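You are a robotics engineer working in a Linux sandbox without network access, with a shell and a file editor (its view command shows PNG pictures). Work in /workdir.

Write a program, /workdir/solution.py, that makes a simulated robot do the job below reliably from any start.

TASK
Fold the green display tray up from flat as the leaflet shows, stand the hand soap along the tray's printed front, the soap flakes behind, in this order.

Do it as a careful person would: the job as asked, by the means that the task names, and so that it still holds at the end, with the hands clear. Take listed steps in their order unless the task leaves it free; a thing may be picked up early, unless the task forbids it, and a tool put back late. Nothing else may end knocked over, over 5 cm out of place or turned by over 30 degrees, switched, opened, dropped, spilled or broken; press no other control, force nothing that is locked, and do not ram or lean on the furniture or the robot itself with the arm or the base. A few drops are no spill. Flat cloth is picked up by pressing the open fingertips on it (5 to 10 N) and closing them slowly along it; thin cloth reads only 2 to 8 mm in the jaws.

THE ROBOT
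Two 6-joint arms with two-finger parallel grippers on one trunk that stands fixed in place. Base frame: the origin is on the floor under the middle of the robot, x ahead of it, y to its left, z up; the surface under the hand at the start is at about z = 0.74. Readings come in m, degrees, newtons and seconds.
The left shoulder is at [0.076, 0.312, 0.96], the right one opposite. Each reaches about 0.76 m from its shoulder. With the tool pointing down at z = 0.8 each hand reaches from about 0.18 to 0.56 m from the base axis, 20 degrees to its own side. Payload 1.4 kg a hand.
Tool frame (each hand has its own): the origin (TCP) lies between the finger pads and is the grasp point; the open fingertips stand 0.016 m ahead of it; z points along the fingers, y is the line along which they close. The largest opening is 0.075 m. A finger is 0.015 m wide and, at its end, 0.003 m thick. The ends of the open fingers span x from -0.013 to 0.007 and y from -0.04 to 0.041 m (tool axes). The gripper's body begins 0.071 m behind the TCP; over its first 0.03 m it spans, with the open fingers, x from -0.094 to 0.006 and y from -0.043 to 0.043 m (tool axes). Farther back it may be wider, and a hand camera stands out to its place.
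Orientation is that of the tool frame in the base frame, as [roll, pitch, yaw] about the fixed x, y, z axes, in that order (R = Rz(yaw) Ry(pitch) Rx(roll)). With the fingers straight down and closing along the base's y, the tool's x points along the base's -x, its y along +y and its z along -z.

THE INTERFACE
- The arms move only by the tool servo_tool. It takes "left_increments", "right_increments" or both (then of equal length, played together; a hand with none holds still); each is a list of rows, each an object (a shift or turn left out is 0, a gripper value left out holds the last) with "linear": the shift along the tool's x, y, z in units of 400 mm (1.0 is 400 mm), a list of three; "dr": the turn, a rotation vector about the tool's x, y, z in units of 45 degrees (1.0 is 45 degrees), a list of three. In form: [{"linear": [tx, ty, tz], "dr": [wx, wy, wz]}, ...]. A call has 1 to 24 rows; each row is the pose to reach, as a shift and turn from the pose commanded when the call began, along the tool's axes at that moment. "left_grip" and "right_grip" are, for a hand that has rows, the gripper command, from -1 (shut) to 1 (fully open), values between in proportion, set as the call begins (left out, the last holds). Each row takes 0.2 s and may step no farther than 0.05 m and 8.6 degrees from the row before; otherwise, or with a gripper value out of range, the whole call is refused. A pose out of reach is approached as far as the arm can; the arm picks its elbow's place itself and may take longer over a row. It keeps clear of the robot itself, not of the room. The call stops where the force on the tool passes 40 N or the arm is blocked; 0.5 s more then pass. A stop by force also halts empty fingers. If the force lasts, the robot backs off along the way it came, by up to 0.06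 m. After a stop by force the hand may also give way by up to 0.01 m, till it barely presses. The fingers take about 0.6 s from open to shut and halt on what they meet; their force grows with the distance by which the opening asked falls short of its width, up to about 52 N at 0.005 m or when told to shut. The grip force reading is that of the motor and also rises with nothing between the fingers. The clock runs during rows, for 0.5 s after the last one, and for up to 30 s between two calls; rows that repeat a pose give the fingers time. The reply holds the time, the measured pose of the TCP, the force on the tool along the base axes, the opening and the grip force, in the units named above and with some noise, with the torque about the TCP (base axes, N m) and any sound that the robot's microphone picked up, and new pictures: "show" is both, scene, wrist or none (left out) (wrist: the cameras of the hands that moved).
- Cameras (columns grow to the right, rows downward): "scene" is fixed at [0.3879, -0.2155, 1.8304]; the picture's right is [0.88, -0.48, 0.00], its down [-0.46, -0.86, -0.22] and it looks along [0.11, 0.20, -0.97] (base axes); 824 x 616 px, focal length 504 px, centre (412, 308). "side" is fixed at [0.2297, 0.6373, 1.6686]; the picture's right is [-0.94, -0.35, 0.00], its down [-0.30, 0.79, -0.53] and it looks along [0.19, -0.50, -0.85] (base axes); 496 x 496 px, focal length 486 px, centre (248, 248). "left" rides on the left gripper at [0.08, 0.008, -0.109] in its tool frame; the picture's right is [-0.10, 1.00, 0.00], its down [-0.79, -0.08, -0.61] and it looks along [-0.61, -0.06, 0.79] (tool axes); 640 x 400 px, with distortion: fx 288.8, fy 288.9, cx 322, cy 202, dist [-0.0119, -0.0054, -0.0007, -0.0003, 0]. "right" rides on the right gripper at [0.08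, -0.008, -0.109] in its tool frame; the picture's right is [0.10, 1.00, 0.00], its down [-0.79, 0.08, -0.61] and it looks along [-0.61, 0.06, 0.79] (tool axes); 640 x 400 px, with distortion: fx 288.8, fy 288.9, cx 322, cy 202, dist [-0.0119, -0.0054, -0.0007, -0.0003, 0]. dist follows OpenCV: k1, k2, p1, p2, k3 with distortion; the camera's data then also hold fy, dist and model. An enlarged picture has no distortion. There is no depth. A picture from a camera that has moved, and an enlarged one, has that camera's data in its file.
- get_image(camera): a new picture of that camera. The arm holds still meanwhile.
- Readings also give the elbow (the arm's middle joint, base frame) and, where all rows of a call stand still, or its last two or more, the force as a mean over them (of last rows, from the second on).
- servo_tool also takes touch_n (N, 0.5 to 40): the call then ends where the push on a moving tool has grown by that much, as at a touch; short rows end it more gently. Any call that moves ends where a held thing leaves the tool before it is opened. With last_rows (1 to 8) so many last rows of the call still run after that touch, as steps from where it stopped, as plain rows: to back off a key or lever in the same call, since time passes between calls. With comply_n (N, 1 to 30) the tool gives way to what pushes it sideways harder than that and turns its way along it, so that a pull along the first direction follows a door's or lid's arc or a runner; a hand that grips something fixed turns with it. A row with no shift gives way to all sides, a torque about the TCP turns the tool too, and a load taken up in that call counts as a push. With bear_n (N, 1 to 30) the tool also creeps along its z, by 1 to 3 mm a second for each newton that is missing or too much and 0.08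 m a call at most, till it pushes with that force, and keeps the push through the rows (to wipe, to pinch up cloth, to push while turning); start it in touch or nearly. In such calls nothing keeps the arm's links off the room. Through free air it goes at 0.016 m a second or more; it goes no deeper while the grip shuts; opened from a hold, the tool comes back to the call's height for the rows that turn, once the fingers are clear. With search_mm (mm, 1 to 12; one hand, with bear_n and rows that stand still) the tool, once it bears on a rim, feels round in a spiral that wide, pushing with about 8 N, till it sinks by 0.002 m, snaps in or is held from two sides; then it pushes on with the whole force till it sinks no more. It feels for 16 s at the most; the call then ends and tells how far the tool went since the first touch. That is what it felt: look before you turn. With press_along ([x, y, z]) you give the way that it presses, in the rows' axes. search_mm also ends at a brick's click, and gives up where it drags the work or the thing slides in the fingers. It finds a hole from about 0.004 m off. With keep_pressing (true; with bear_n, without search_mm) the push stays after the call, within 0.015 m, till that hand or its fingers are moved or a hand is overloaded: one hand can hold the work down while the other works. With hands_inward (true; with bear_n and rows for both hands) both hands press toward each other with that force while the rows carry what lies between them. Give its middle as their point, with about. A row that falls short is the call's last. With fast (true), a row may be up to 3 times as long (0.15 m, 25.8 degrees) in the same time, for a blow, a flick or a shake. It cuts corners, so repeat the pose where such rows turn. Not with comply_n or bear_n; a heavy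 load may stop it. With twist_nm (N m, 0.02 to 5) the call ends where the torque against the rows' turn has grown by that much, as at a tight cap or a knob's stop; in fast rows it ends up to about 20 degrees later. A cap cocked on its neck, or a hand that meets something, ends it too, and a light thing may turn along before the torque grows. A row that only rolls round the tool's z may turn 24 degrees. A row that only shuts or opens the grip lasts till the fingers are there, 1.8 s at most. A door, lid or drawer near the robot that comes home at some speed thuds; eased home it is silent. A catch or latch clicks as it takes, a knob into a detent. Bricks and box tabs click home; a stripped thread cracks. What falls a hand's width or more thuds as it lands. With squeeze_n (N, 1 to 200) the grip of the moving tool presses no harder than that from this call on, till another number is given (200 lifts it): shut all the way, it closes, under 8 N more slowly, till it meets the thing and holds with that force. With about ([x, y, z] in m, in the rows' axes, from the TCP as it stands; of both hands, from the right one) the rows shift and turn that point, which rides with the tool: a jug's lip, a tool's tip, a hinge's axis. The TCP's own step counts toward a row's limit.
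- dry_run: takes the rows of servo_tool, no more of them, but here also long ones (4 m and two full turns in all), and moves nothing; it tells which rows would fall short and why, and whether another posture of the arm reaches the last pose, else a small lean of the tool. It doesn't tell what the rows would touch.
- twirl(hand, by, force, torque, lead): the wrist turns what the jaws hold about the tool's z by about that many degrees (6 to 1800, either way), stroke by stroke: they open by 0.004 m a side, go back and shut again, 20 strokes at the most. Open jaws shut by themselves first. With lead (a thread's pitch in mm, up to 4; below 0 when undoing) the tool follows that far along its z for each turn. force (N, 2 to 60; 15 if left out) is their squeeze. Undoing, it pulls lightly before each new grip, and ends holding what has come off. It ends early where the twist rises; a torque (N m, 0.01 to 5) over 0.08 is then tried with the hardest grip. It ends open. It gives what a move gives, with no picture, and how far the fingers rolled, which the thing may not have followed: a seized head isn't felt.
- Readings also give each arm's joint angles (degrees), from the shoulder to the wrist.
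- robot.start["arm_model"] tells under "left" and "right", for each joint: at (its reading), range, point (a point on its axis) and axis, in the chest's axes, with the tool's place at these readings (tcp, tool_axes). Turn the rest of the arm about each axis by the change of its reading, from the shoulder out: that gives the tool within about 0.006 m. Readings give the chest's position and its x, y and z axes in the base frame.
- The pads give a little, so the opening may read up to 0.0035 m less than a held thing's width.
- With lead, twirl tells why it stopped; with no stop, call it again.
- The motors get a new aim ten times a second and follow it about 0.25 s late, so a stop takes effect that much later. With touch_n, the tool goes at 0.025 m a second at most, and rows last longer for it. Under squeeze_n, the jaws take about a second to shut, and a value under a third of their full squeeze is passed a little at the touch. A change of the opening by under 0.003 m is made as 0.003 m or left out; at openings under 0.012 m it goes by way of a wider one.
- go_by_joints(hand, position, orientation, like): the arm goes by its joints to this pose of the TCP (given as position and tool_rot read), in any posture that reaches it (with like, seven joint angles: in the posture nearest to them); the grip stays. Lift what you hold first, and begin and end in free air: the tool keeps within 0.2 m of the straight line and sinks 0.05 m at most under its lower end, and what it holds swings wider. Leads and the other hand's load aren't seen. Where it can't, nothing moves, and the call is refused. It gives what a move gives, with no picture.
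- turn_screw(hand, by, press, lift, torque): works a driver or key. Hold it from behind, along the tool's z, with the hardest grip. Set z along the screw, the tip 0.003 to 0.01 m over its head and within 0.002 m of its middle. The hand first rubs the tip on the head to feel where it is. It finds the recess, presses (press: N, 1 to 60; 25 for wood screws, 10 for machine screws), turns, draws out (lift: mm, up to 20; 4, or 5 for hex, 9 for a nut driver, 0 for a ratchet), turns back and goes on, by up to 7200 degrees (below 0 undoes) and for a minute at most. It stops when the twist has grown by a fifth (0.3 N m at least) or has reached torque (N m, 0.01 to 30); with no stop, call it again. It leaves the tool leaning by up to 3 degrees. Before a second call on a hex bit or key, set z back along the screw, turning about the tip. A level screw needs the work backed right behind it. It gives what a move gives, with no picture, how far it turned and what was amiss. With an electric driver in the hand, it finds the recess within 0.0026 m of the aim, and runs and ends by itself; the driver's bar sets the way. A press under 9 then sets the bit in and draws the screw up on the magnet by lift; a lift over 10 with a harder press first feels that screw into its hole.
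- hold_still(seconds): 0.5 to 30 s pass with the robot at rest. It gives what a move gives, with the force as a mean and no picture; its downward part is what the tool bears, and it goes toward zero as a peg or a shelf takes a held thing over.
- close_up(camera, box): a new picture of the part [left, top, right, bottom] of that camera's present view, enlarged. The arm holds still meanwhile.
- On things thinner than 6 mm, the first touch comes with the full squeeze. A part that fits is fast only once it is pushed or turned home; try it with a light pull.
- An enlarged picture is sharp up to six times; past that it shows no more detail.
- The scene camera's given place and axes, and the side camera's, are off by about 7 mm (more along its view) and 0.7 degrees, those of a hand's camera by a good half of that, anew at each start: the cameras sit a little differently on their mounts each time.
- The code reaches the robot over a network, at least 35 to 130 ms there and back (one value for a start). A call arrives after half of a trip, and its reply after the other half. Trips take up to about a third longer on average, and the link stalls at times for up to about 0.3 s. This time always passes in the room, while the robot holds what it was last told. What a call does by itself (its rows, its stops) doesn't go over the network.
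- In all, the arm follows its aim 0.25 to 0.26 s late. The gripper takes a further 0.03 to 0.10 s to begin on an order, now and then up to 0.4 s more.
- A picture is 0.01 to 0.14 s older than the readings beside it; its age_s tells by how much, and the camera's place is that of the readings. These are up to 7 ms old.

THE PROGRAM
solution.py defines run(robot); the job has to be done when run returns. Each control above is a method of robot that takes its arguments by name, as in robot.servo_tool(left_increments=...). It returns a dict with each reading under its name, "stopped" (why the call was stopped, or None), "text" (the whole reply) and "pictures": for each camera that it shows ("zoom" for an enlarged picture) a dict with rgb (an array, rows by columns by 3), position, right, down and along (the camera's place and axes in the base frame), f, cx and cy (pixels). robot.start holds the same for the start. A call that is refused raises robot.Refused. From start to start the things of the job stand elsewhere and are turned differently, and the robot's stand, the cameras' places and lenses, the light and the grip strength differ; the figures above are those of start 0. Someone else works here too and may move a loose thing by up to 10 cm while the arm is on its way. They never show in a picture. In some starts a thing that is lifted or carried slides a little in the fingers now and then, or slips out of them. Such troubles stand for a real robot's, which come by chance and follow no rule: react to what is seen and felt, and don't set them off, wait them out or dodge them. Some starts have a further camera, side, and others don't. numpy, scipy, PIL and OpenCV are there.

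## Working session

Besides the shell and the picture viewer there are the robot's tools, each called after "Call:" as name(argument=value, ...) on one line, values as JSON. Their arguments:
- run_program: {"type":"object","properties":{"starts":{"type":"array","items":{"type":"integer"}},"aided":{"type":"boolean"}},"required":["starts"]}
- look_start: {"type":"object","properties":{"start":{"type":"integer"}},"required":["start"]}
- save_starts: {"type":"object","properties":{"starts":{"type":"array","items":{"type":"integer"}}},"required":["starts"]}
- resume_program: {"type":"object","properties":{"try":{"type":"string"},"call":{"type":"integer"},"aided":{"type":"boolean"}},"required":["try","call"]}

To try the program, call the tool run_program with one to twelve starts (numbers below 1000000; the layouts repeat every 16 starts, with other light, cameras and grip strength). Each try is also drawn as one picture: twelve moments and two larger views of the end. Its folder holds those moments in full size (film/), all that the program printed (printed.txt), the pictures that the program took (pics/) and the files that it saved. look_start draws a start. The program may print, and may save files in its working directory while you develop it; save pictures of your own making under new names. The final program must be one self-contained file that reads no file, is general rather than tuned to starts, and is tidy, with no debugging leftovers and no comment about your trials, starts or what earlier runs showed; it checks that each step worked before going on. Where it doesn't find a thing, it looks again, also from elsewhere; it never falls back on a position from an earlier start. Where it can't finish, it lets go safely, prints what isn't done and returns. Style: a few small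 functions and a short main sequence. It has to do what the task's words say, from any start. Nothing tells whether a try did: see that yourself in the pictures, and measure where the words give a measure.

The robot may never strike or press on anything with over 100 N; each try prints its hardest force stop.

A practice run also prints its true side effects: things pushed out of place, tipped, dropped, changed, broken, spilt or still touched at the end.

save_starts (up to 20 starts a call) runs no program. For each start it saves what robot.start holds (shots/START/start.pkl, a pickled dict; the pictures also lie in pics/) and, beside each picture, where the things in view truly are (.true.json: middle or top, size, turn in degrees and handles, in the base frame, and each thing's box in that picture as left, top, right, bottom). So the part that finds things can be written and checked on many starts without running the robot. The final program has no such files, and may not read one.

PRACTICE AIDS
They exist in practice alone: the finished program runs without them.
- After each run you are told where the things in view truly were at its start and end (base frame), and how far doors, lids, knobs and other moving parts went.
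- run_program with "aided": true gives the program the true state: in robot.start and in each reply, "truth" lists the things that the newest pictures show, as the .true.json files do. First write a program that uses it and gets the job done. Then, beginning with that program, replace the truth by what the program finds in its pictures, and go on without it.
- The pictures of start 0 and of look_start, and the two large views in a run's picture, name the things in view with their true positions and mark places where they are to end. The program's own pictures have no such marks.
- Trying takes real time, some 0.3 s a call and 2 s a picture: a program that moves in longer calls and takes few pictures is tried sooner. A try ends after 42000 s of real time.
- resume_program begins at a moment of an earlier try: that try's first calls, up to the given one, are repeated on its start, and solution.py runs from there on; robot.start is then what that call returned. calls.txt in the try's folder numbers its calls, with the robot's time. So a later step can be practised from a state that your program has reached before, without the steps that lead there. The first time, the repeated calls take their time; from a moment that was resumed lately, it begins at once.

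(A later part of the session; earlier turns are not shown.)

```bash
cd /workdir && ls && ls dev src && wc -l src/* && cat mk.sh && cat src/a_geom.py src/b_blank.py
```

```text
dev
mk.sh
pics
runs
shots
solution.py
src
start0
v
dev:
an1.py
an10.py
an2.py
an3.py
an4.py
an5.py
an6.py
an7.py
an8.py
an9.py
dbg.py
e1.py
e2.py
e3.py
e4.py
e5.py
e6.py
geo.py
lib0.py
lib1.py
lib2.py
mock.py
mont.py
off.py
sim2.py
src_056
t1.py
t2.py
t3.py
top.py
x1.py
x10.py
x11.py
x12.py
x13.py
x14.py
x15.py
x16.py
x17.py
x18.py
x19.py
x2.py
x20.py
x21.py
x22.py
x23.py
x24.py
x3.py
x4.py
x5.py
x6.py
x7.py
x8.py
x9.py

src:
a_geom.py
b_blank.py
c_vision.py
d_arm.py
e_tray.py
f_fold.py
g_boxes.py
   83 src/a_geom.py
   75 src/b_blank.py
  174 src/c_vision.py
  211 src/d_arm.py
   99 src/e_tray.py
  181 src/f_fold.py
   26 src/g_boxes.py
  849 total
#!/bin/bash
cd /workdir; cat src/*.py dev/dbg.py "$@" > solution.py
"""Fold the display tray from its flat blank and stand the soap and the soap flakes in it."""
import itertools

import cv2
import numpy as np
from scipy.spatial.transform import Rotation

X, Y, Z = np.eye(3)
TABLE = 0.74
HANDS = ('left', 'right')
SIDE = {'left': 1, 'right': -1}


class Trouble(Exception):
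    """A step that cannot be carried out."""


# ---------------------------------------------------------------- geometry

def sind(deg):
    return np.sin(np.radians(deg))


def cosd(deg):
    return np.cos(np.radians(deg))


def wrap(deg, period=360):
    return (deg + period / 2) % period - period / 2


def unit(v):
    return np.asarray(v, float) / np.linalg.norm(v)


def rot(axis, deg):
    return cv2.Rodrigues(np.asarray(axis, float) * np.radians(deg))[0]


def rotvec(R):
    return Rotation.from_matrix(R).as_rotvec()


def pose(R=np.eye(3), p=(0, 0, 0)):
    T = np.eye(4)
    T[:3, :3], T[:3, 3] = R, p
    return T


def on_table(x, y, yaw):
    return pose(rot(Z, yaw), (x, y, TABLE))


def yaw_of(T):
    return np.degrees(np.arctan2(T[1, 0], T[0, 0]))


def inv(T):
    return pose(T[:3, :3].T, -T[:3, :3].T @ T[:3, 3])


def apply(T, points):
    return np.asarray(points, float) @ T[:3, :3].T + T[:3, 3]


def raised(T, dz):
    return pose(T[:3, :3], T[:3, 3] + dz * Z)


def nudged(T, x):
    """A pose shifted by x[:3] and turned in place by x[3:] degrees."""
    return pose(rot(x[3:], 1) @ T[:3, :3], T[:3, 3] + x[:3])


def blend(A, B, s):
    turn = cv2.Rodrigues(rotvec(A[:3, :3].T @ B[:3, :3]) * s)[0]
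    return pose(A[:3, :3] @ turn, A[:3, 3] + (B[:3, 3] - A[:3, 3]) * s)


def apart(A, B):
    """Distance in metres and in degrees between two poses."""
    return np.array([np.linalg.norm(A[:3, 3] - B[:3, 3]),
                     np.degrees(np.linalg.norm(rotvec(A[:3, :3].T @ B[:3, :3])))])


# ---------------------------------------------------------------- the blank
# Tray frame: origin on the table under the floor's middle, x across the tray, y along it.
# A flap is named by its kind and by the signs of the sides that it lies on.

CARD = 0.003
HALF_WIDTH, HALF_LENGTH, WALL = 0.0615, 0.1084, 0.052
EAR_HINGE, TOP_HINGE, INNER_HINGE, FLAP_END = 0.105, 0.1613, 0.1681, 0.2184
SIGNS = (1, -1)


def rectangle(x0, x1, y0, y1):
    return np.array([(x0, y0), (x1, y0), (x1, y1), (x0, y1)], float)


def blank_panels():
    """Each panel's parent, hinge point, hinge axis and outline, as they lie flat."""
    panels = {'floor': (None, None, None, rectangle(-HALF_WIDTH, HALF_WIDTH, -HALF_LENGTH, HALF_LENGTH))}
    ear = np.array([(112, 105), (109.7, 136), (96.3, 161.5), (67, 161.5), (64, 158), (64, 105)]) / 1000
    inner = np.array([(-0.0587, INNER_HINGE), (0.0587, INNER_HINGE), (0.0558, FLAP_END), (-0.0558, FLAP_END)])
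    for s in SIGNS:
        panels['wall', s] = ('floor', s * HALF_WIDTH * X, -s * Y,
                             rectangle(HALF_WIDTH, HALF_WIDTH + WALL, -0.1054, 0.1054) * (s, 1))
    for e in SIGNS:
        for s in SIGNS:
            panels['ear', s, e] = (('wall', s), e * EAR_HINGE * Y, e * X, ear * (s, e))
        panels['outer', e] = ('floor', e * HALF_LENGTH * Y, e * X,
                              rectangle(-0.0628, 0.0628, HALF_LENGTH, TOP_HINGE) * (1, e))
        panels['top', e] = (('outer', e), e * TOP_HINGE * Y, e * X,
                            rectangle(-0.0587, 0.0587, TOP_HINGE, INNER_HINGE) * (1, e))
        panels['inner', e] = (('top', e), e * INNER_HINGE * Y, e * X, inner * (1, e))
    return panels


PANELS = blank_panels()
FLAPS = list(PANELS)[1:]
SLOTS = [rectangle(0.0195, 0.045, 0.0992, 0.1037) * (s, e) for s in SIGNS for e in SIGNS]


def panel_poses(angles):
    """Where each panel's middle plane stands in the tray frame, given the angles of the flaps."""
    poses = {'floor': pose(p=CARD / 2 * Z)}
    for name, angle in zip(FLAPS, angles):
        parent, point, axis, _ = PANELS[name]
        R = rot(axis, angle)
        poses[name] = poses[parent] @ pose(R, point - R @ point)
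    return np.array(list(poses.values()))


def inside(outline, points):
    """Which of the plane points lie in a convex outline."""
    along = np.roll(outline, -1, 0) - outline
    d = points[:, None] - outline
    cross = along[:, 0] * d[..., 1] - along[:, 1] * d[..., 0]
    return (cross >= 0).all(1) | (cross <= 0).all(1)


def rim(outline, outward=1):
    """Rows of x, y and the outward direction, every 4 mm along an outline."""
    rows = []
    for a, b in zip(outline, np.roll(outline, -1, 0)):
        n = max(1, round(np.linalg.norm(b - a) / 0.004))
        out = unit([b[1] - a[1], a[0] - b[0]])
        out *= outward * np.sign(out @ (a - outline.mean(0)))
        rows += [np.r_[a + (b - a) * (k + 0.5) / n, out] for k in range(n)]
    return rows


OUTLINES = [panel[3] for panel in PANELS.values()]
CORNERS = np.array([np.pad(np.pad(outline, ((0, 6 - len(outline)), (0, 0)), 'edge'), ((0, 0), (0, 1)))
                    for outline in OUTLINES])
RIMS = [(k, row) for k, outline in enumerate(OUTLINES) for row in rim(outline)]
RIMS += [(0, row) for slot in SLOTS for row in rim(slot, -1)]
RIM_PANEL, RIM = map(np.array, zip(*RIMS))
```

```bash
cd /workdir && cat src/c_vision.py src/d_arm.py
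```

```text
# ---------------------------------------------------------------- pictures

class Picture:
    """A picture with its lens, its camera's pose and masks of the colours that matter."""

    def __init__(self, data):
        U, _, Vt = np.linalg.svd(np.c_[data['right'], data['down'], data['along']])
        given = pose(U @ Vt, data['position'])
        self.stand, self.nudge = lambda: given, np.zeros(6)
        self.f = np.array([data['f'], data.get('fy', data['f'])])
        self.centre = np.array([data['cx'], data['cy']]) - 0.5
        self.dist = np.array(data.get('dist', np.zeros(5)), float)
        rgb = np.asarray(data['rgb'], np.float32)
        few = rgb[::4, ::4].reshape(-1, 3)
        grey = few[(np.ptp(few, axis=1) < 0.22 * few.max(1)) & (few.max(1) > 60)]
        neutral = np.median(grey, 0) if len(grey) > 100 else np.full(3, 128, np.float32)
        r, g, b = cv2.split(cv2.GaussianBlur(rgb * (neutral.mean() / neutral), (0, 0), 0.7))
        warm = (r - b) / (r + g + b + 30)
        self.light = (r + g + b) / neutral.sum()
        self.levels = {'tray': g - (r + b) / 2, 'soap': r - b, 'flakes': b - r}
        self.masks = {'tray': g - np.maximum(r, b) > 0.11 * (g + 8),
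                      'soap': (warm > 0.045) & (b > 0.55 * g) & (r > g),
                      'flakes': (warm < -0.035) & (b > 0.93 * g),
                      'table': (np.abs(warm) < 0.06) & (self.light > 0.45)}
        self.blocked = np.zeros(g.shape, np.float32)

    @property
    def T(self):
        return nudged(self.stand(), self.nudge)

    def project(self, points):
        """Pixels of points given in the camera's frame."""
        xy = points[..., :2] / np.maximum(points[..., 2:], 0.005)
        x, y = np.clip(xy[..., 0], -2, 2), np.clip(xy[..., 1], -2, 2)
        r2 = np.minimum(x * x + y * y, 2.5)
        k1, k2, p1, p2, k3 = self.dist
        tangential = np.stack([2 * p1 * x * y + p2 * (r2 + 2 * x * x), p1 * (r2 + 2 * y * y) + 2 * p2 * x * y], -1)
        return (xy * (1 + r2 * (k1 + r2 * (k2 + r2 * k3)))[..., None] + tangential) * self.f + self.centre

    def pixels(self, points):
        """Pixels of points given in the base frame."""
        return self.project(apply(inv(self.T), points))

    def rays(self, pixels):
        """Directions in the camera's frame that the pixels look along."""
        rays = np.c_[(pixels - self.centre) / self.f, np.ones(len(pixels))]
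        for _ in range(3):
            rays[:, :2] -= (self.project(rays) - pixels) / self.f
        return rays

    def block(self, points):
        """Mark what lies behind the convex hull of these points as hidden."""
        points = apply(inv(self.T), points)
        if (points[:, 2] > 0.01).all():
            cv2.fillConvexPoly(self.blocked, cv2.convexHull(self.project(points).astype(np.int32)), 1)

    def shows(self, kind, points):
        """How much of a colour shows at these points: 0 to 1, or NaN where they are hidden."""
        pixels = self.pixels(points)
        shown = sample(self.masks[kind], pixels)
        return np.where(sample(self.blocked, pixels, 1.0) > 0.01, np.nan, shown)


def sample(image, pixels, border=0.0):
    grid = pixels.astype(np.float32).reshape(len(pixels), -1, 2)
    values = cv2.remap(image.astype(np.float32), grid[..., 0], grid[..., 1], cv2.INTER_LINEAR, borderValue=border)
    return values.reshape(pixels.shape[:-1])


def find_steps(picture, kind, pixels, normals, reach):
    """How far along each normal a colour ends (NaN where it doesn't), and which of the pixels are in view."""
    offsets = np.arange(-reach - 3, reach + 3.1, 0.5)
    lines = pixels[:, None] + normals[:, None] * offsets[:, None]
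    level, mask = sample(picture.levels[kind], lines), sample(picture.masks[kind], lines)
    hidden = sample(picture.blocked, lines, 1.0) > 0.01
    drop = level[:, 3:-9] + level[:, 4:-8] - level[:, 8:-4] - level[:, 9:-3]
    valid = (mask[:, :-12] > 0.9) & (np.minimum(mask[:, 10:-2], mask[:, 12:]) < 0.1)
    valid &= ~(hidden[:, :-12] | hidden[:, 6:-6] | hidden[:, 12:])
    in_view, offsets = ~hidden[:, len(offsets) // 2], offsets[6:-6]
    score = np.where(valid, drop, 0) * (1 - 0.5 * np.abs(offsets) / reach)
    near = np.clip(score.argmax(1), 2, len(offsets) - 3)[:, None] + np.arange(-2, 3)
    weight = np.maximum(np.take_along_axis(drop, near, 1), 1e-6) ** 2
    found = (weight * offsets[near]).sum(1) / weight.sum(1)
    return np.where((score.max(1) > 0) & in_view, found, np.nan), in_view


def match(picture, thing, reach):
    """A function that gives by how many pixels a thing's outline misses the edges found near it now."""
    points, normals = thing.outline(picture)
    if not len(normals):
        return lambda: np.zeros(0), 0
    pixels = picture.pixels(points())
    found, in_view = find_steps(picture, thing.kind, pixels, normals, reach)
    seen = pixels + normals * found[:, None]
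    return lambda: ((picture.pixels(points()) - seen) * normals).sum(1)[np.isfinite(found)], in_view.sum()


class Unknowns:
    """Arrays that a fit may change in place, each with the spread by which it may be off (0 where it is known)."""

    def __init__(self, *pairs):
        self.slots = [(array, k, spread) for array, spreads in pairs
                      for k, spread in enumerate(np.broadcast_to(spreads, len(array))) if spread]
        self.start = [array[k] for array, k, _ in self.slots]
        self.x = np.zeros(len(self.slots))

    def set(self, x):
        """Put each one x spreads from where it started."""
        for (array, k, spread), start, value in zip(self.slots, self.start, x):
            array[k] = start + spread * value


def fit(sightings, unknowns, reaches=(20, 10, 5, 3)):
    """Fit the outlines of (picture, thing) pairs to the edges seen; tells what share of each then matches."""
    x = unknowns.x

    def errors(x):
        unknowns.set(x)
        return np.concatenate([error() for error, _ in matches])

    for reach in reaches:
        matches = [match(picture, thing, reach) for picture, thing in sightings]
        for _ in range(3):
            r = errors(x)
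            J = np.stack([errors(x + d) - r for d in np.eye(len(x)) * 1e-3], 1) * 1e3
            scale = max(0.8, reach / 3)
            w = 1 / (1 + (r / scale) ** 2) ** 2 / (1.5 + scale / 4) ** 2
            x -= np.linalg.solve(J.T @ (J * w[:, None]) + np.eye(len(x)), J.T @ (w * r) + x)
        unknowns.set(x)
    return np.array([(np.abs(error()) < 1.5).sum() / max(expected, 40) for error, expected in matches])


def search(thing, pictures, unknowns):
    """Change the unknowns, in ever finer steps, so that a thing's faces cover its colour best."""
    votes = [cv2.resize((2 * picture.masks[thing.kind] - 1.0) * (1 - picture.blocked), None, fx=0.25, fy=0.25,
                        interpolation=cv2.INTER_AREA) for picture in pictures]

    def cover(x):
        unknowns.set(x)
        faces, total = thing.faces(), -2 * x @ x
        for picture, vote in zip(pictures, votes):
            canvas = np.zeros(vote.shape, np.uint8)
            for face in picture.pixels(faces):
                cv2.fillConvexPoly(canvas, (face * 4 - 6).astype(np.int32), 1, shift=4)
            total += vote[canvas > 0].sum()
        return total

    x = unknowns.x
    best = cover(x)
    for step in (1, 0.5, 0.25, 0.12, 0.06):
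        while True:
            before = best
            for d in np.r_[np.eye(len(x)), -np.eye(len(x))] * step:
                score = cover(x + d)
                if score > best:
                    best, x[:] = score, x + d
            if best == before:
                break
    return cover(x)


def chain_outline(picture, corners, path, count):
    """Points and pixel normals along edges (pairs of indices into corners()) that run clockwise in the picture."""
    first, second = np.repeat(path, count, 0).T
    share = np.tile((np.arange(count) + 0.5) / count, len(path))[:, None]
    along = picture.pixels(corners()[second]) - picture.pixels(corners()[first])
    normals = along[:, ::-1] * (1, -1) / (np.linalg.norm(along, axis=1, keepdims=True) + 1e-9)

    def points():
        at = corners()
        return at[first] * (1 - share) + at[second] * share
    return points, normals


# ---------------------------------------------------------------- the arms

DOWN = np.diag([-1.0, 1.0, -1.0])
OPEN, TIP = 0.075, 0.016
CLEAR = 0.19    # height of the tool over the table at which it passes over the boxes
JOINTS = [0, 1, 3, 4, 5, 6]
STIFFNESS = np.radians([70, 70, 70, 10, 10, 10])    # N m for each degree that a joint trails its command
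SLACK = np.array([0.3, 1.15, 0.75, 0.7, 0.8, 0.8])  # degrees by which friction holds a joint back


def hand_parts(width):
    """Convex parts of the hand, as points in the tool frame: the two fingers and the body."""
    finger = np.array([(6, 0, 16), (6, 4, 16), (-9, 0, 16), (-9, 4, 16), (-22, 0, 0), (-22, 7, 0), (6, 27, -52),
                       (6, 0, -72), (6, 27, -72), (-60, 0, -45), (-94, 0, -58), (-94, 24, -72)]) / 1000
    body = np.array(list(itertools.product((-94, 12), (-45, 45), (-62, -105)))) / 1000
    return [(finger + width / 2 * Y) * (1, s, 1) for s in SIGNS] + [body]


class Arm:
    """One arm. Poses are true ones: `offset` holds what the joints' readings are off by, as last seen."""

    contact = TIP * Z   # where on the tool it pushes

    def __init__(self, robot, name):
        self.robot, self.name, self.side = robot, name, SIDE[name]
        model = robot.start['arm_model'][name]
        chest = pose(np.array(robot.start['chest axes']).T, robot.start['chest position'])
        self.zero, self.limits = np.array(model['at'])[JOINTS], np.array(model['range'])[JOINTS]
        self.points = apply(chest, np.array(model['point'])[JOINTS])
        self.axes = np.array([unit(a) for a in np.array(model['axis'])[JOINTS] @ chest[:3, :3].T])
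        U, _, Vt = np.linalg.svd(np.array(model['tool_axes']).T)
        self.tool = chest @ pose(U @ Vt, model['tcp'])
        self.offset, self.slack = np.zeros(6), np.array([SLACK, SLACK])
        self.read(robot.start)
        self.mount = inv(self.chain(self.reading)[0]) @ Picture(robot.start['pictures'][name]).T
        self.mount_error = np.zeros(6)
        self.forget_command()

    # kinematics

    def chain(self, q):
        """The tool's pose and the joints' points and axes at these joint angles."""
        T, points, axes = np.eye(4), [], []
        for point, axis, turn in zip(self.points, self.axes, q - self.zero):
            points.append(T[:3, :3] @ point + T[:3, 3])
            axes.append(T[:3, :3] @ axis)
            R = rot(axis, turn)
            T = T @ pose(R, point - R @ point)
        return T @ self.tool, np.array(points), np.array(axes)

    def solve(self, T, q, rounds=40, margin=1.0, lever=0.2):
        """Joint angles near q for a tool pose, and the distance by which they miss it (turns count by `lever`)."""
        low, high = self.limits[:, 0] + margin, self.limits[:, 1] - margin
        for _ in range(rounds):
            at, points, axes = self.chain(q)
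            error = np.r_[T[:3, 3] - at[:3, 3], lever * cv2.Rodrigues(T[:3, :3] @ at[:3, :3].T)[0].ravel()]
            J = np.r_[np.cross(axes, at[:3, 3] - points).T, lever * axes.T]
            for _ in range(2):
                step = np.degrees(J.T @ np.linalg.solve(J @ J.T + 1e-4 * np.eye(6), error))
                J = J * ~((q <= low) & (step < 0) | (q >= high) & (step > 0))
            if np.abs(step).max() < 0.005:
                break
            q = np.clip(q + step * min(1, 25 / np.abs(step).max()), low, high)
        return q, np.linalg.norm(error)

    @property
    def q(self):
        return self.reading + self.offset

    @property
    def T(self):
        return self.chain(self.q)[0]

    @property
    def target(self):
        return self.chain(self.aim + self.offset)[0]

    # commands

    def read(self, reply):
        turn = Rotation.from_euler('xyz', reply[self.name + '_tool_rot'], degrees=True).as_matrix()
        angles = np.array(reply[self.name + '_joint angles'])[JOINTS]
        self.reading = self.solve(pose(turn, reply[self.name + '_position']), angles, margin=-3)[0]
        self.width = reply[self.name + '_grip_width']
        self.force = np.array(reply[self.name + '_contact_force'])
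        self.reply = reply

    def forget_command(self):
        self.aim, self.commanded = self.reading, self.chain(self.reading)[0]
        self.heading, self.push = np.zeros(6), np.zeros(3)
        self.in_step = False

    def get_in_step(self):
        """In free air, give the arm a known commanded pose, which the rows are relative to."""
        T = self.chain(self.reading)[0]
        self.read(self.robot.go_by_joints(
            hand=self.name, position=T[:3, 3].tolist(), like=np.insert(self.reading, 2, 0).tolist(),
            orientation=Rotation.from_matrix(T[:3, :3]).as_euler('xyz', degrees=True).tolist()))
        self.forget_command()
        self.commanded, self.in_step = T, True

    def push_again(self, reply):
        """A stop of either arm slackens both: go on pushing as before."""
        T, push = self.target, self.push
        self.read(reply)
        self.forget_command()
        if push.any():
            self.glide((T, push))

    def command(self, q, push):
        """The pose to command so that the soft arm comes to joint angles q and pushes with this force."""
        aim = q - self.offset
        self.heading = np.clip(self.heading + (aim - self.aim) / 0.1, -1, 1)
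        self.aim, self.push = aim, push
        T, points, axes = self.chain(aim)
        torque = np.cross(axes, apply(T, self.contact) - points) @ push
        lead = aim + np.where(self.heading > 0, *self.slack) * self.heading + torque / STIFFNESS
        return self.chain(np.clip(lead, self.limits[:, 0] + 0.3, self.limits[:, 1] - 0.3))[0]

    def play(self, steps, hold=1, grip=None, **options):
        """Run through (joint angles, push) steps; tells whether the arm got to the end."""
        rows = [self.commanded]
        for T in [self.command(q, push) for q, push in steps]:
            n = int(np.ceil((apart(rows[-1], T) / (0.048, 8.3)).max() + 1e-9))
            rows += [blend(rows[-1], T, (k + 1) / n) for k in range(n)]
        rows = rows[1:] + rows[-1:] * hold
        if grip is not None:
            options[self.name + '_grip'] = float(np.clip(2 * grip / OPEN - 1, -1, 1))
        for k in range(0, len(rows), 24):
            shifts = [inv(self.commanded) @ T for T in rows[k:k + 24]]
            options[self.name + '_increments'] = [
                {'linear': (D[:3, 3] / 0.4).tolist(), 'dr': (np.degrees(rotvec(D[:3, :3])) / 45).tolist()}
                for D in shifts]
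            self.read(self.robot.servo_tool(**options))
            if self.reply['stopped'] or 'out of reach' in self.reply['text']:
                note('stop', self.name, self.reply['stopped'], [l[60:200] for l in self.reply['text'].split('\n') if 'out of reach' in l])
                self.forget_command()
                if self.reply['stopped']:
                    self.other.push_again(self.reply)
                else:
                    self.get_in_step()
                return False
            self.commanded = rows[k:k + 24][-1]
        return True

    def glide(self, *stops, push=None, pace=(0.02, 6), **options):
        """Move the tool in straight lines through poses, or (pose, push) pairs; with none, stay in place."""
        q, T0, push0, steps = self.aim + self.offset, self.target, self.push, []
        for stop in stops or [self.target]:
            T, push1 = stop if isinstance(stop, tuple) else (stop, push0 if push is None else push)
            push1 = np.zeros(3) + push1
            n = int(np.ceil(max((apart(T0, T) / pace).max(), np.linalg.norm(push1 - push0) / 6, 0.1) - 1e-6))
            for k in range(1, n + 1):
                q, miss = self.solve(blend(T0, T, k / n), q)
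                if miss > 0.004:
                    raise Trouble(f'the {self.name} arm cannot reach that far')
                steps.append((q, push0 + (push1 - push0) * k / n))
            T0, push0 = T, push1
        return self.play(steps, **options)

    def swing(self, *postures, **options):
        """Move by the joints."""
        start, steps = self.aim + self.offset, []
        for q in postures:
            n = 1 + int(np.abs(q - start).max() / 7)
            steps += [(start + (q - start) * k / n, np.zeros(3)) for k in range(1, n + 1)]
            start = q
        return self.play(steps, **options)

    def lifted(self, q, height):
        """Postures that take the tool straight up to a height, tilting it where it cannot keep its direction."""
        T = self.chain(q)[0]
        postures = [q]
        for z in np.linspace(T[2, 3], max(T[2, 3], TABLE + height), 5)[1:]:
            postures.append(self.solve(raised(T, z - T[2, 3]), postures[-1], lever=0.03, margin=3)[0])
        return postures

    def travel(self, q, height=CLEAR, **options):
        """Go up, over everything on the table and down to a posture."""
        up, down = self.lifted(self.aim + self.offset, height), self.lifted(q, height)[::-1]
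        over = [self.lifted(up[-1] + (down[0] - up[-1]) * s, height)[-1] for s in (0.25, 0.5, 0.75)]
        return self.swing(*up[1:], *over, *down, **options)

    def settle(self, T=None, within=0.001):
        """Take out what the tool, in free air, stands off its target by."""
        if T is not None:
            self.glide(T)
        for _ in range(3):
            lag = self.aim - self.reading
            self.slack += 0.6 * np.clip(lag, -0.6, 0.6) * np.array([1, -1])[:, None] * [self.heading > 0.9, self.heading < -0.9]
            self.slack = np.clip(self.slack, 0.3 * SLACK, 1.8 * SLACK)
            if np.linalg.norm(apply(self.T, TIP * Z) - apply(self.target, TIP * Z)) < within:
                break
            self.heading = np.where(np.abs(lag) > 0.2 * SLACK, np.sign(lag), self.heading)
            self.glide(hold=0)

    # its camera

    @property
    def eye(self):
        return nudged(self.mount, self.mount_error)

    def picture(self, data=None):
        picture, reading = Picture(data or self.robot.get_image(camera=self.name)['pictures'][self.name]), self.reading
        picture.stand, picture.width = lambda: self.chain(reading + self.offset)[0] @ self.eye, self.width
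        return picture

    def parts(self):
        return [apply(self.T, part) for part in hand_parts(self.width)]
```

```bash
cd /workdir && cat src/e_tray.py src/f_fold.py src/g_boxes.py
```

```text
# ---------------------------------------------------------------- the things

class Tray:
    """Where the tray is believed to stand (x, y, yaw), and its hinge angles."""

    kind = 'tray'

    def __init__(self, place):
        self.place, self.angles = np.array(place, float), np.zeros(len(FLAPS))

    @property
    def T(self):
        return on_table(*self.place)

    def __getitem__(self, flap):
        return self.angles[FLAPS.index(flap)]

    def __setitem__(self, flap, angle):
        self.angles[FLAPS.index(flap)] = angle

    def faces(self):
        return np.array([apply(P, corners) for P, corners in zip(self.T @ panel_poses(self.angles), CORNERS)])

    def outline(self, picture):
        """The rim points of the green faces that show against something else, and their pixel normals."""
        poses = inv(picture.T) @ self.T @ panel_poses(self.angles)
        facing = -np.sign((poses[:, :3, 2] * poses[:, :3, 3]).sum(1)) * CARD / 2
        flat = np.c_[RIM[:, :2], facing[RIM_PANEL], np.ones(len(RIM))]

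        def seen(shift):
            return np.einsum('nij,nj->ni', poses[RIM_PANEL, :3], flat + np.c_[shift, np.zeros((len(RIM), 2))])

        def green(pixels):
            rays, hit = picture.rays(pixels), np.zeros(len(pixels), bool)
            for k, (P, corners) in enumerate(zip(poses, CORNERS)):
                eye, local = inv(P)[:3, 3], rays @ P[:3, :3]
                depth = (facing[k] - eye[2]) / (local[:, 2] + 1e-12)
                at = eye[:2] + depth[:, None] * local[:, :2]
                holes = [inside(slot, at) for slot in SLOTS] if k == 0 else [False]
                hit |= inside(corners[:, :2], at) & (depth > 0) & ~np.any(holes, 0)
            return hit

        out = 1e-4 * RIM[:, 2:]
        pixels = picture.project(seen(0 * out))
        normals = (picture.project(seen(out[:, ::-1] * (1, -1))) - pixels)[:, ::-1] * (1, -1)
        normals /= np.linalg.norm(normals, axis=1, keepdims=True) + 1e-12
        normals *= np.sign(((picture.project(seen(out)) - pixels) * normals).sum(1))[:, None]
        keep = ((seen(0 * out)[:, 2] > 0.03) & ~green(pixels + normals) & ~green(pixels + 3 * normals)
                & green(pixels - 3 * normals))
        return lambda: np.einsum('nij,nj->ni', (self.T @ panel_poses(self.angles))[RIM_PANEL[keep], :3],
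                                 flat[keep]), normals[keep]


SIZES = {'soap': np.array([0.062, 0.052, 0.080]), 'flakes': np.array([0.094, 0.056, 0.125])}
COUNTS = {'soap': 3, 'flakes': 2}
UNIT_BOX = np.array(list(itertools.product((-0.5, 0.5), (-0.5, 0.5), (0, 1))))


class Box:
    """A box's kind and where it is believed to stand: x, y and the yaw of its long side."""

    def __init__(self, kind, place):
        self.kind, self.size, self.place = kind, SIZES[kind], np.array(place, float)

    @property
    def T(self):
        return on_table(*self.place)

    def corners(self):
        return apply(self.T, UNIT_BOX * self.size)

    def outline(self, picture):
        hull = cv2.convexHull(picture.pixels(self.corners()).astype(np.float32), returnPoints=False).ravel()
        return chain_outline(picture, self.corners, np.c_[hull, np.roll(hull, -1)], 14)


class Fingers:
    """The outline of a hand's fingers, which shows where its camera truly sits."""

    kind = 'fingers'
    PROFILE = np.array([(5, 22.8, -46), (5, 15.5, -28.7), (5, 8.3, -11.4), (5, 5.9, 2.1), (5, 3.5, 15.7),
                        (5, 0.6, 15.7), (-7.5, 0.9, 16), (-21.1, 0.9, 0), (-33.8, 0.9, -20)]) / 1000

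    def __init__(self, arm):
        self.arm = arm

    def outline(self, picture):
        corners = np.vstack([(self.PROFILE + picture.width / 2 * Y) * (1, s, 1) for s in SIGNS])
        n = len(self.PROFILE)
        path = [(k + 1, k) for k in range(n - 1)] + [(n + k, n + k + 1) for k in range(n - 1)]

        def placed():
            return apply(picture.T @ inv(self.arm.eye), corners)

        finger = np.median(sample(picture.light, picture.pixels(placed()[[1, n + 1]] * 0.6 + placed()[[8, n + 8]] * 0.4)))
        picture.levels[self.kind], picture.masks[self.kind] = -picture.light, picture.light < 1.4 * finger + 0.08
        return chain_outline(picture, placed, path, 6)


# ---------------------------------------------------------------- folding

def pointing(tip, facing, lean=(0, 0, 0), finger=0.0):
    """The tool pointing down at `tip` with its camera toward `facing`, its top leaning by a vector of degrees.

    `finger` is the tool y of the point between the fingertips that comes to lie at `tip`.
    """
    R = rot(np.cross(Z, lean), 1) @ np.c_[facing, np.cross(facing, Z), -Z]
    return pose(R, tip - R @ (0, finger, TIP))


def astride(hinge, way, x, z, lean=0.0, finger=0.0, pitch=0.0):
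    """The tool closing across a hinge (x outward), leaning inward and pitched toward its camera."""
    R = rot(Y, -lean) @ rot(X, -way * pitch) @ np.c_[way * Y, way * X, -Z]
    return hinge @ pose(R, (x, 0, z) - R @ (0, way * finger, TIP))


def stroke(arm, hinge, way, span, top, show=lambda tag: None):
    """Pin the card with one fingertip, catch the flap's edge with the other and rock the hand to bend the crease."""
    inset = OPEN - span - 0.007

    def at(lean, width=OPEN, lift=0.0):
        return astride(hinge, way, -inset, lift, lean, -width / 2)

    arm.settle(at(-2, lift=0.012), 0.002)
    arm.contact = np.array([0, -way * 0.018, TIP])
    arm.glide(at(-2), (at(-2), -17 * Z), pace=(0.004, 6))
    arm.glide(at(-2, span + inset - 0.003), hold=3, grip=span + inset - 0.003, squeeze_n=22); show('sq')
    arm.glide(at(0, arm.width), at(4, arm.width), at(top, arm.width - 0.003), pace=(0.02, 2), grip=0.04, squeeze_n=11)
    arm.robot.hold_still(seconds=5); show('top')
    arm.glide(at(8), push=-14 * Z, pace=(0.02, 4), grip=OPEN, squeeze_n=200)
    arm.glide((at(-2), -3 * Z), (at(-2, lift=0.012), 0))
    arm.contact = TIP * Z


def let_go(arm, height=0.04):
    arm.glide(arm.T, push=0, grip=0.05, squeeze_n=200, hold=2)
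    arm.glide(arm.target @ pose(p=-height * Z))


def most_lean(arm, at, limit):
    """The largest lean, up to a limit of either sign, for which the arm reaches at(lean) clear of the trunk."""
    q, best = arm.q, 0
    for lean in np.linspace(0, limit, 11):
        T = at(lean)
        q, miss = arm.solve(T, q, 60, margin=4)
        if miss > 0.001 or apply(T, -0.185 * Z)[0] < 0.195:
            break
        best = lean
    return best


def grip_wall(arm, hinge, way, angle, lean, show=lambda tag: None, depth=0.018):
    """Slip a finger under a wall that has begun to rise and shut the hand on its faces."""
    edge = WALL * np.array([cosd(angle), sind(angle)])
    depth = min(depth, edge[1] / cosd(lean))
    x, z = edge + depth * np.array([sind(lean), -cosd(lean)])
    near = min(0.03, depth * cosd(angle - lean) / sind(angle - lean) + 0.008)
    under = astride(hinge, way, x + 0.012, z, lean, 0.025)
    arm.travel(arm.solve(under @ pose(p=-(depth + 0.012) * Z), arm.q)[0], 0.05, grip=0.05)
    arm.settle(within=0.002)
    arm.glide(under, pace=(0.008, 6))
    arm.glide(astride(hinge, way, x + 0.002, z, lean, near / 2), grip=near, hold=2); show('under')
    arm.glide(hold=4, grip=0, squeeze_n=45); show('sq')
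    radius = WALL - depth
    arm.glide(astride(hinge, way, -radius * sind(lean), radius * cosd(lean), lean), push=-4 * Z, hold=3); show('up')


def roll_wall(arm, hinge, way, radius, start, top, show=lambda tag: None, then=None):
    """Roll the gripped wall inward past upright and back to where it stays by itself."""
    def at(lean):
        return astride(hinge, way, -radius * sind(lean), radius * cosd(lean), lean)

    top, back = most_lean(arm, at, top), most_lean(arm, at, -15)
    arm.glide(at(start), push=-2 * Z); show('carried')
    arm.glide((at(start), -9 * Z), *map(at, np.linspace(start, top, 9)), push=-9 * Z, pace=(0.01, 5), hold=2); show('roll')
    then and then(top)
    arm.glide(*map(at, np.linspace(top, back, 9)), push=-3 * Z); show('back')


def drag(arm, tray, goal, show=lambda tag: None):
    """Press two fingertips on the floor and slide the tray to a goal."""
    touch = pose(DOWN, (CARD + TIP) * Z)
    A, B = tray.T @ touch, on_table(*goal) @ touch
    arm.travel(arm.solve(raised(A, 0.03), arm.q)[0], grip=OPEN)
    pin(arm, A, force=12); show('pinned')
    pull = (B - A)[:3, 3]
    arm.glide(B, push=-12 * Z + 4 * pull / max(np.linalg.norm(pull), 0.02), pace=(0.01, 4)); show('moved')
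    unpin(arm, 0.03)


def pin(arm, T, width=OPEN, force=20):
    arm.glide(raised(T, 0.015), grip=width)
    arm.settle(within=0.002)
    arm.glide(T, (T, -force * Z), pace=(0.005, 6))


def unpin(arm, height=0.1):
    T = arm.target
    arm.glide((T, 0), (raised(T, height), 0))


def hold_floor(arm, tray, end, back, across=-0.02, height=CLEAR):
    """Pin the floor with shut fingers, `back` from its middle and leaning away from the end that is worked on."""
    T = astride(tray.T @ pose(np.c_[end * Y, -end * X, Z], across * X), end, -back, CARD, 25)
    arm.travel(arm.solve(raised(T, 0.06), arm.q, 80)[0], height, grip=0)
    pin(arm, T, 0, 18)


def press_wall(arm, hinge, way, radius, lean, show=lambda tag: None):
    """From a rolled wall in the jaws, go on with the outer fingertip till the wall is nearly flat, and come back."""
    def at(angle, lean, width, force, slope):
        x, z = radius * np.array([cosd(angle), sind(angle)]) + CARD / 2 * np.array([sind(angle), -cosd(angle) - 1])
        return (astride(hinge, way, x, z, lean, width / 2),
                hinge[:3, :3] @ (-cosd(slope), 0, -sind(slope)) * force * 0.034 / radius)

    start = 90 + lean
    arm.glide(at(start, lean, 0.003, 15, 72), pace=(0.006, 5)); show('loaded')
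    arm.glide(at(start + 2, lean - 4, 0.016, 18, 68), grip=0.016, squeeze_n=200, hold=2); show('open')
    arm.glide(at(148, 33, 0.016, 21, 70), pace=(0.004, 4)); show('148')
    arm.glide(at(157, 25, 0.016, 23, 75), pace=(0.004, 4), hold=2); show('157')
    arm.glide(at(148, 33, 0.016, 18, 72), at(start, lean, 0.016, 14, 68), pace=(0.004, 5)); show('up')
    arm.glide(at(start, lean, 0.003, 10, 80), grip=0, squeeze_n=45, hold=5); show('shut')


def fold_ear(arm, tray, side, end, show=lambda tag: None):
    """Sweep an ear inward with one finger and pinch it flat against its wall."""
    hinge = tray.T @ pose(np.c_[side * X, side * Y, Z], side * HALF_WIDTH * X)
    out = WALL * cosd(tray.angles['wall', side])

    def at(x, y, z=0.026, lean=0, width=0.045):
        return astride(hinge @ pose(p=side * end * y * Y), side * end, out + x, z, lean, -width / 2, 38)

    arm.travel(arm.solve(at(0.022, 0.15, 0.07), arm.q, 80)[0], 0.1, grip=0.045)
    arm.settle(within=0.003)
    arm.glide(at(0.022, 0.15), at(-0.012, 0.15), pace=(0.01, 6)); show('first')
    arm.glide(at(-0.027, 0.132), at(-0.03, 0.105), pace=(0.01, 6)); show('half')
    arm.glide(at(-0.024, 0.072), pace=(0.01, 6)); show('in')
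    arm.glide(at(-out, 0.072, width=0), hold=5, grip=0, squeeze_n=25); show('pinched')
    arm.glide(at(-out - 0.068, 0.072, width=0.068), grip=0.068, squeeze_n=200, pace=(0.012, 6))
    arm.glide(raised(arm.target, 0.05)); show('free')


def crease_top(arm, tray, end, show=lambda tag: None):
    """Lift an end flap, clamp it down to the crease at the top of its outer wall and bend that crease."""
    hinge = tray.T @ pose(np.c_[end * Y, -end * X, Z], (-0.005, end * HALF_LENGTH, CARD / 2))

    def at(angle, radius, lean, width):
        return astride(hinge, end, radius * cosd(angle), radius * sind(angle), lean, width / 2)

    arm.travel(arm.solve(at(12, 0.128, -45, 0.04), arm.q, 80)[0], 0.05, grip=0.04)
    arm.settle(within=0.002)
    arm.glide(at(1.2, 0.125, -45, 0.04), at(1.6, 0.092, -45, 0.04), pace=(0.01, 6)); show('under')
    arm.glide(at(20, 0.08, -45, 0.04), at(45, 0.062, -35, 0.04), at(65, 0.052, -25, 0.04), pace=(0.01, 6)); show('lifted')
    arm.settle(within=0.002)
    arm.glide(at(66, 0.052, -25, 0), grip=0, squeeze_n=200, hold=4); show('clamped')
    arm.glide(at(68, 0.052, 0, 0), at(70, 0.052, 25, 0), pace=(0.01, 5)); show('rolled')
    arm.robot.hold_still(seconds=8); show('dwelt')
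    arm.glide(at(55, 0.052, -10, 0))
    arm.glide(grip=0.05, hold=2)
    arm.glide(arm.target @ pose(p=-0.075 * Z)); show('creased')


def fold_end(arm, tray, end, show=lambda tag: None):
    """Curl an end flap up and over with one finger, then pinch it so that its tabs stand over their slots."""
    hinge = tray.T @ pose(np.c_[end * Y, -end * X, Z], (-0.005, end * HALF_LENGTH, CARD / 2))

    def at(x, z, lean, width, push=(0, 0), pitch=0):
        return astride(hinge, end, x / 1000, z / 1000, lean, -width / 2000, pitch), hinge[:3, :3] @ (push[0], 0, push[1])

    arm.glide(at(100, 115, -25, 45), at(95, 62, -30, 45), grip=0.045)
    arm.glide(at(50, 68, -30, 45, (-1, 0)), at(0, 82, -30, 45, (-3, 0)), pace=(0.01, 6))
    arm.glide(at(-22, 75, -20, 45, (-2, -3), 10), pace=(0.008, 6))
    arm.glide(at(-35, 54, -10, 45, (-1, -5), 25), pace=(0.008, 6)); show('level')
    arm.glide(at(-37, 40, 0, 45, (0, -5), 40), pace=(0.008, 6))
    arm.glide(at(-33, 27, 0, 36, (0, -5), 40), grip=0.036, pace=(0.008, 6))
    arm.glide(at(-24, 20, 0, 26, (0, -3), 40), grip=0.026, pace=(0.008, 6)); show('low')
    arm.robot.hold_still(seconds=15); show('set')
    arm.glide(at(-8.5, 20, 0, 10, (0, 0), 40), grip=0.011, squeeze_n=200, hold=2); show('quick')


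# ---------------------------------------------------------------- the boxes

SQUEEZE = 18


def grasps(box):
    """Tool poses in the box's frame that close across its short side, the most upright first."""
    tilts = sorted(itertools.product((0, 10, -10, 20, -20, 30, -30), (0, 15, 30, 45, 60, -15)),
                   key=lambda tilt: 4 * abs(tilt[0]) + abs(tilt[1]))
    for (lean, pitch), turn in itertools.product(tilts, (90, -90)):
        yield astride(pose(rot(Z, turn)), 1, 0, box.size[2] - 0.025, lean, 0, pitch)


def move_box(arm, box, grasp, goal):
    A, B = box.T @ grasp, on_table(*goal) @ grasp
    arm.travel(arm.solve(A @ pose(p=-0.045 * Z), arm.q, 80)[0], grip=OPEN)
    arm.settle(within=0.002)
    arm.glide(A)
    arm.glide(hold=5, grip=0, squeeze_n=SQUEEZE); note('grip', arm.width, arm.force)
    arm.travel(arm.solve(raised(B, 0.015), arm.q, 80)[0], CLEAR + box.size[2] - 0.03); note('carried', arm.width, arm.force, arm.T[2, 3] - arm.target[2, 3])
    arm.glide(B, pace=(0.004, 6))
    arm.glide(hold=2, grip=OPEN, squeeze_n=200)
    arm.glide(B @ pose(p=-0.04 * Z))
    box.place = np.array(goal, float)
```

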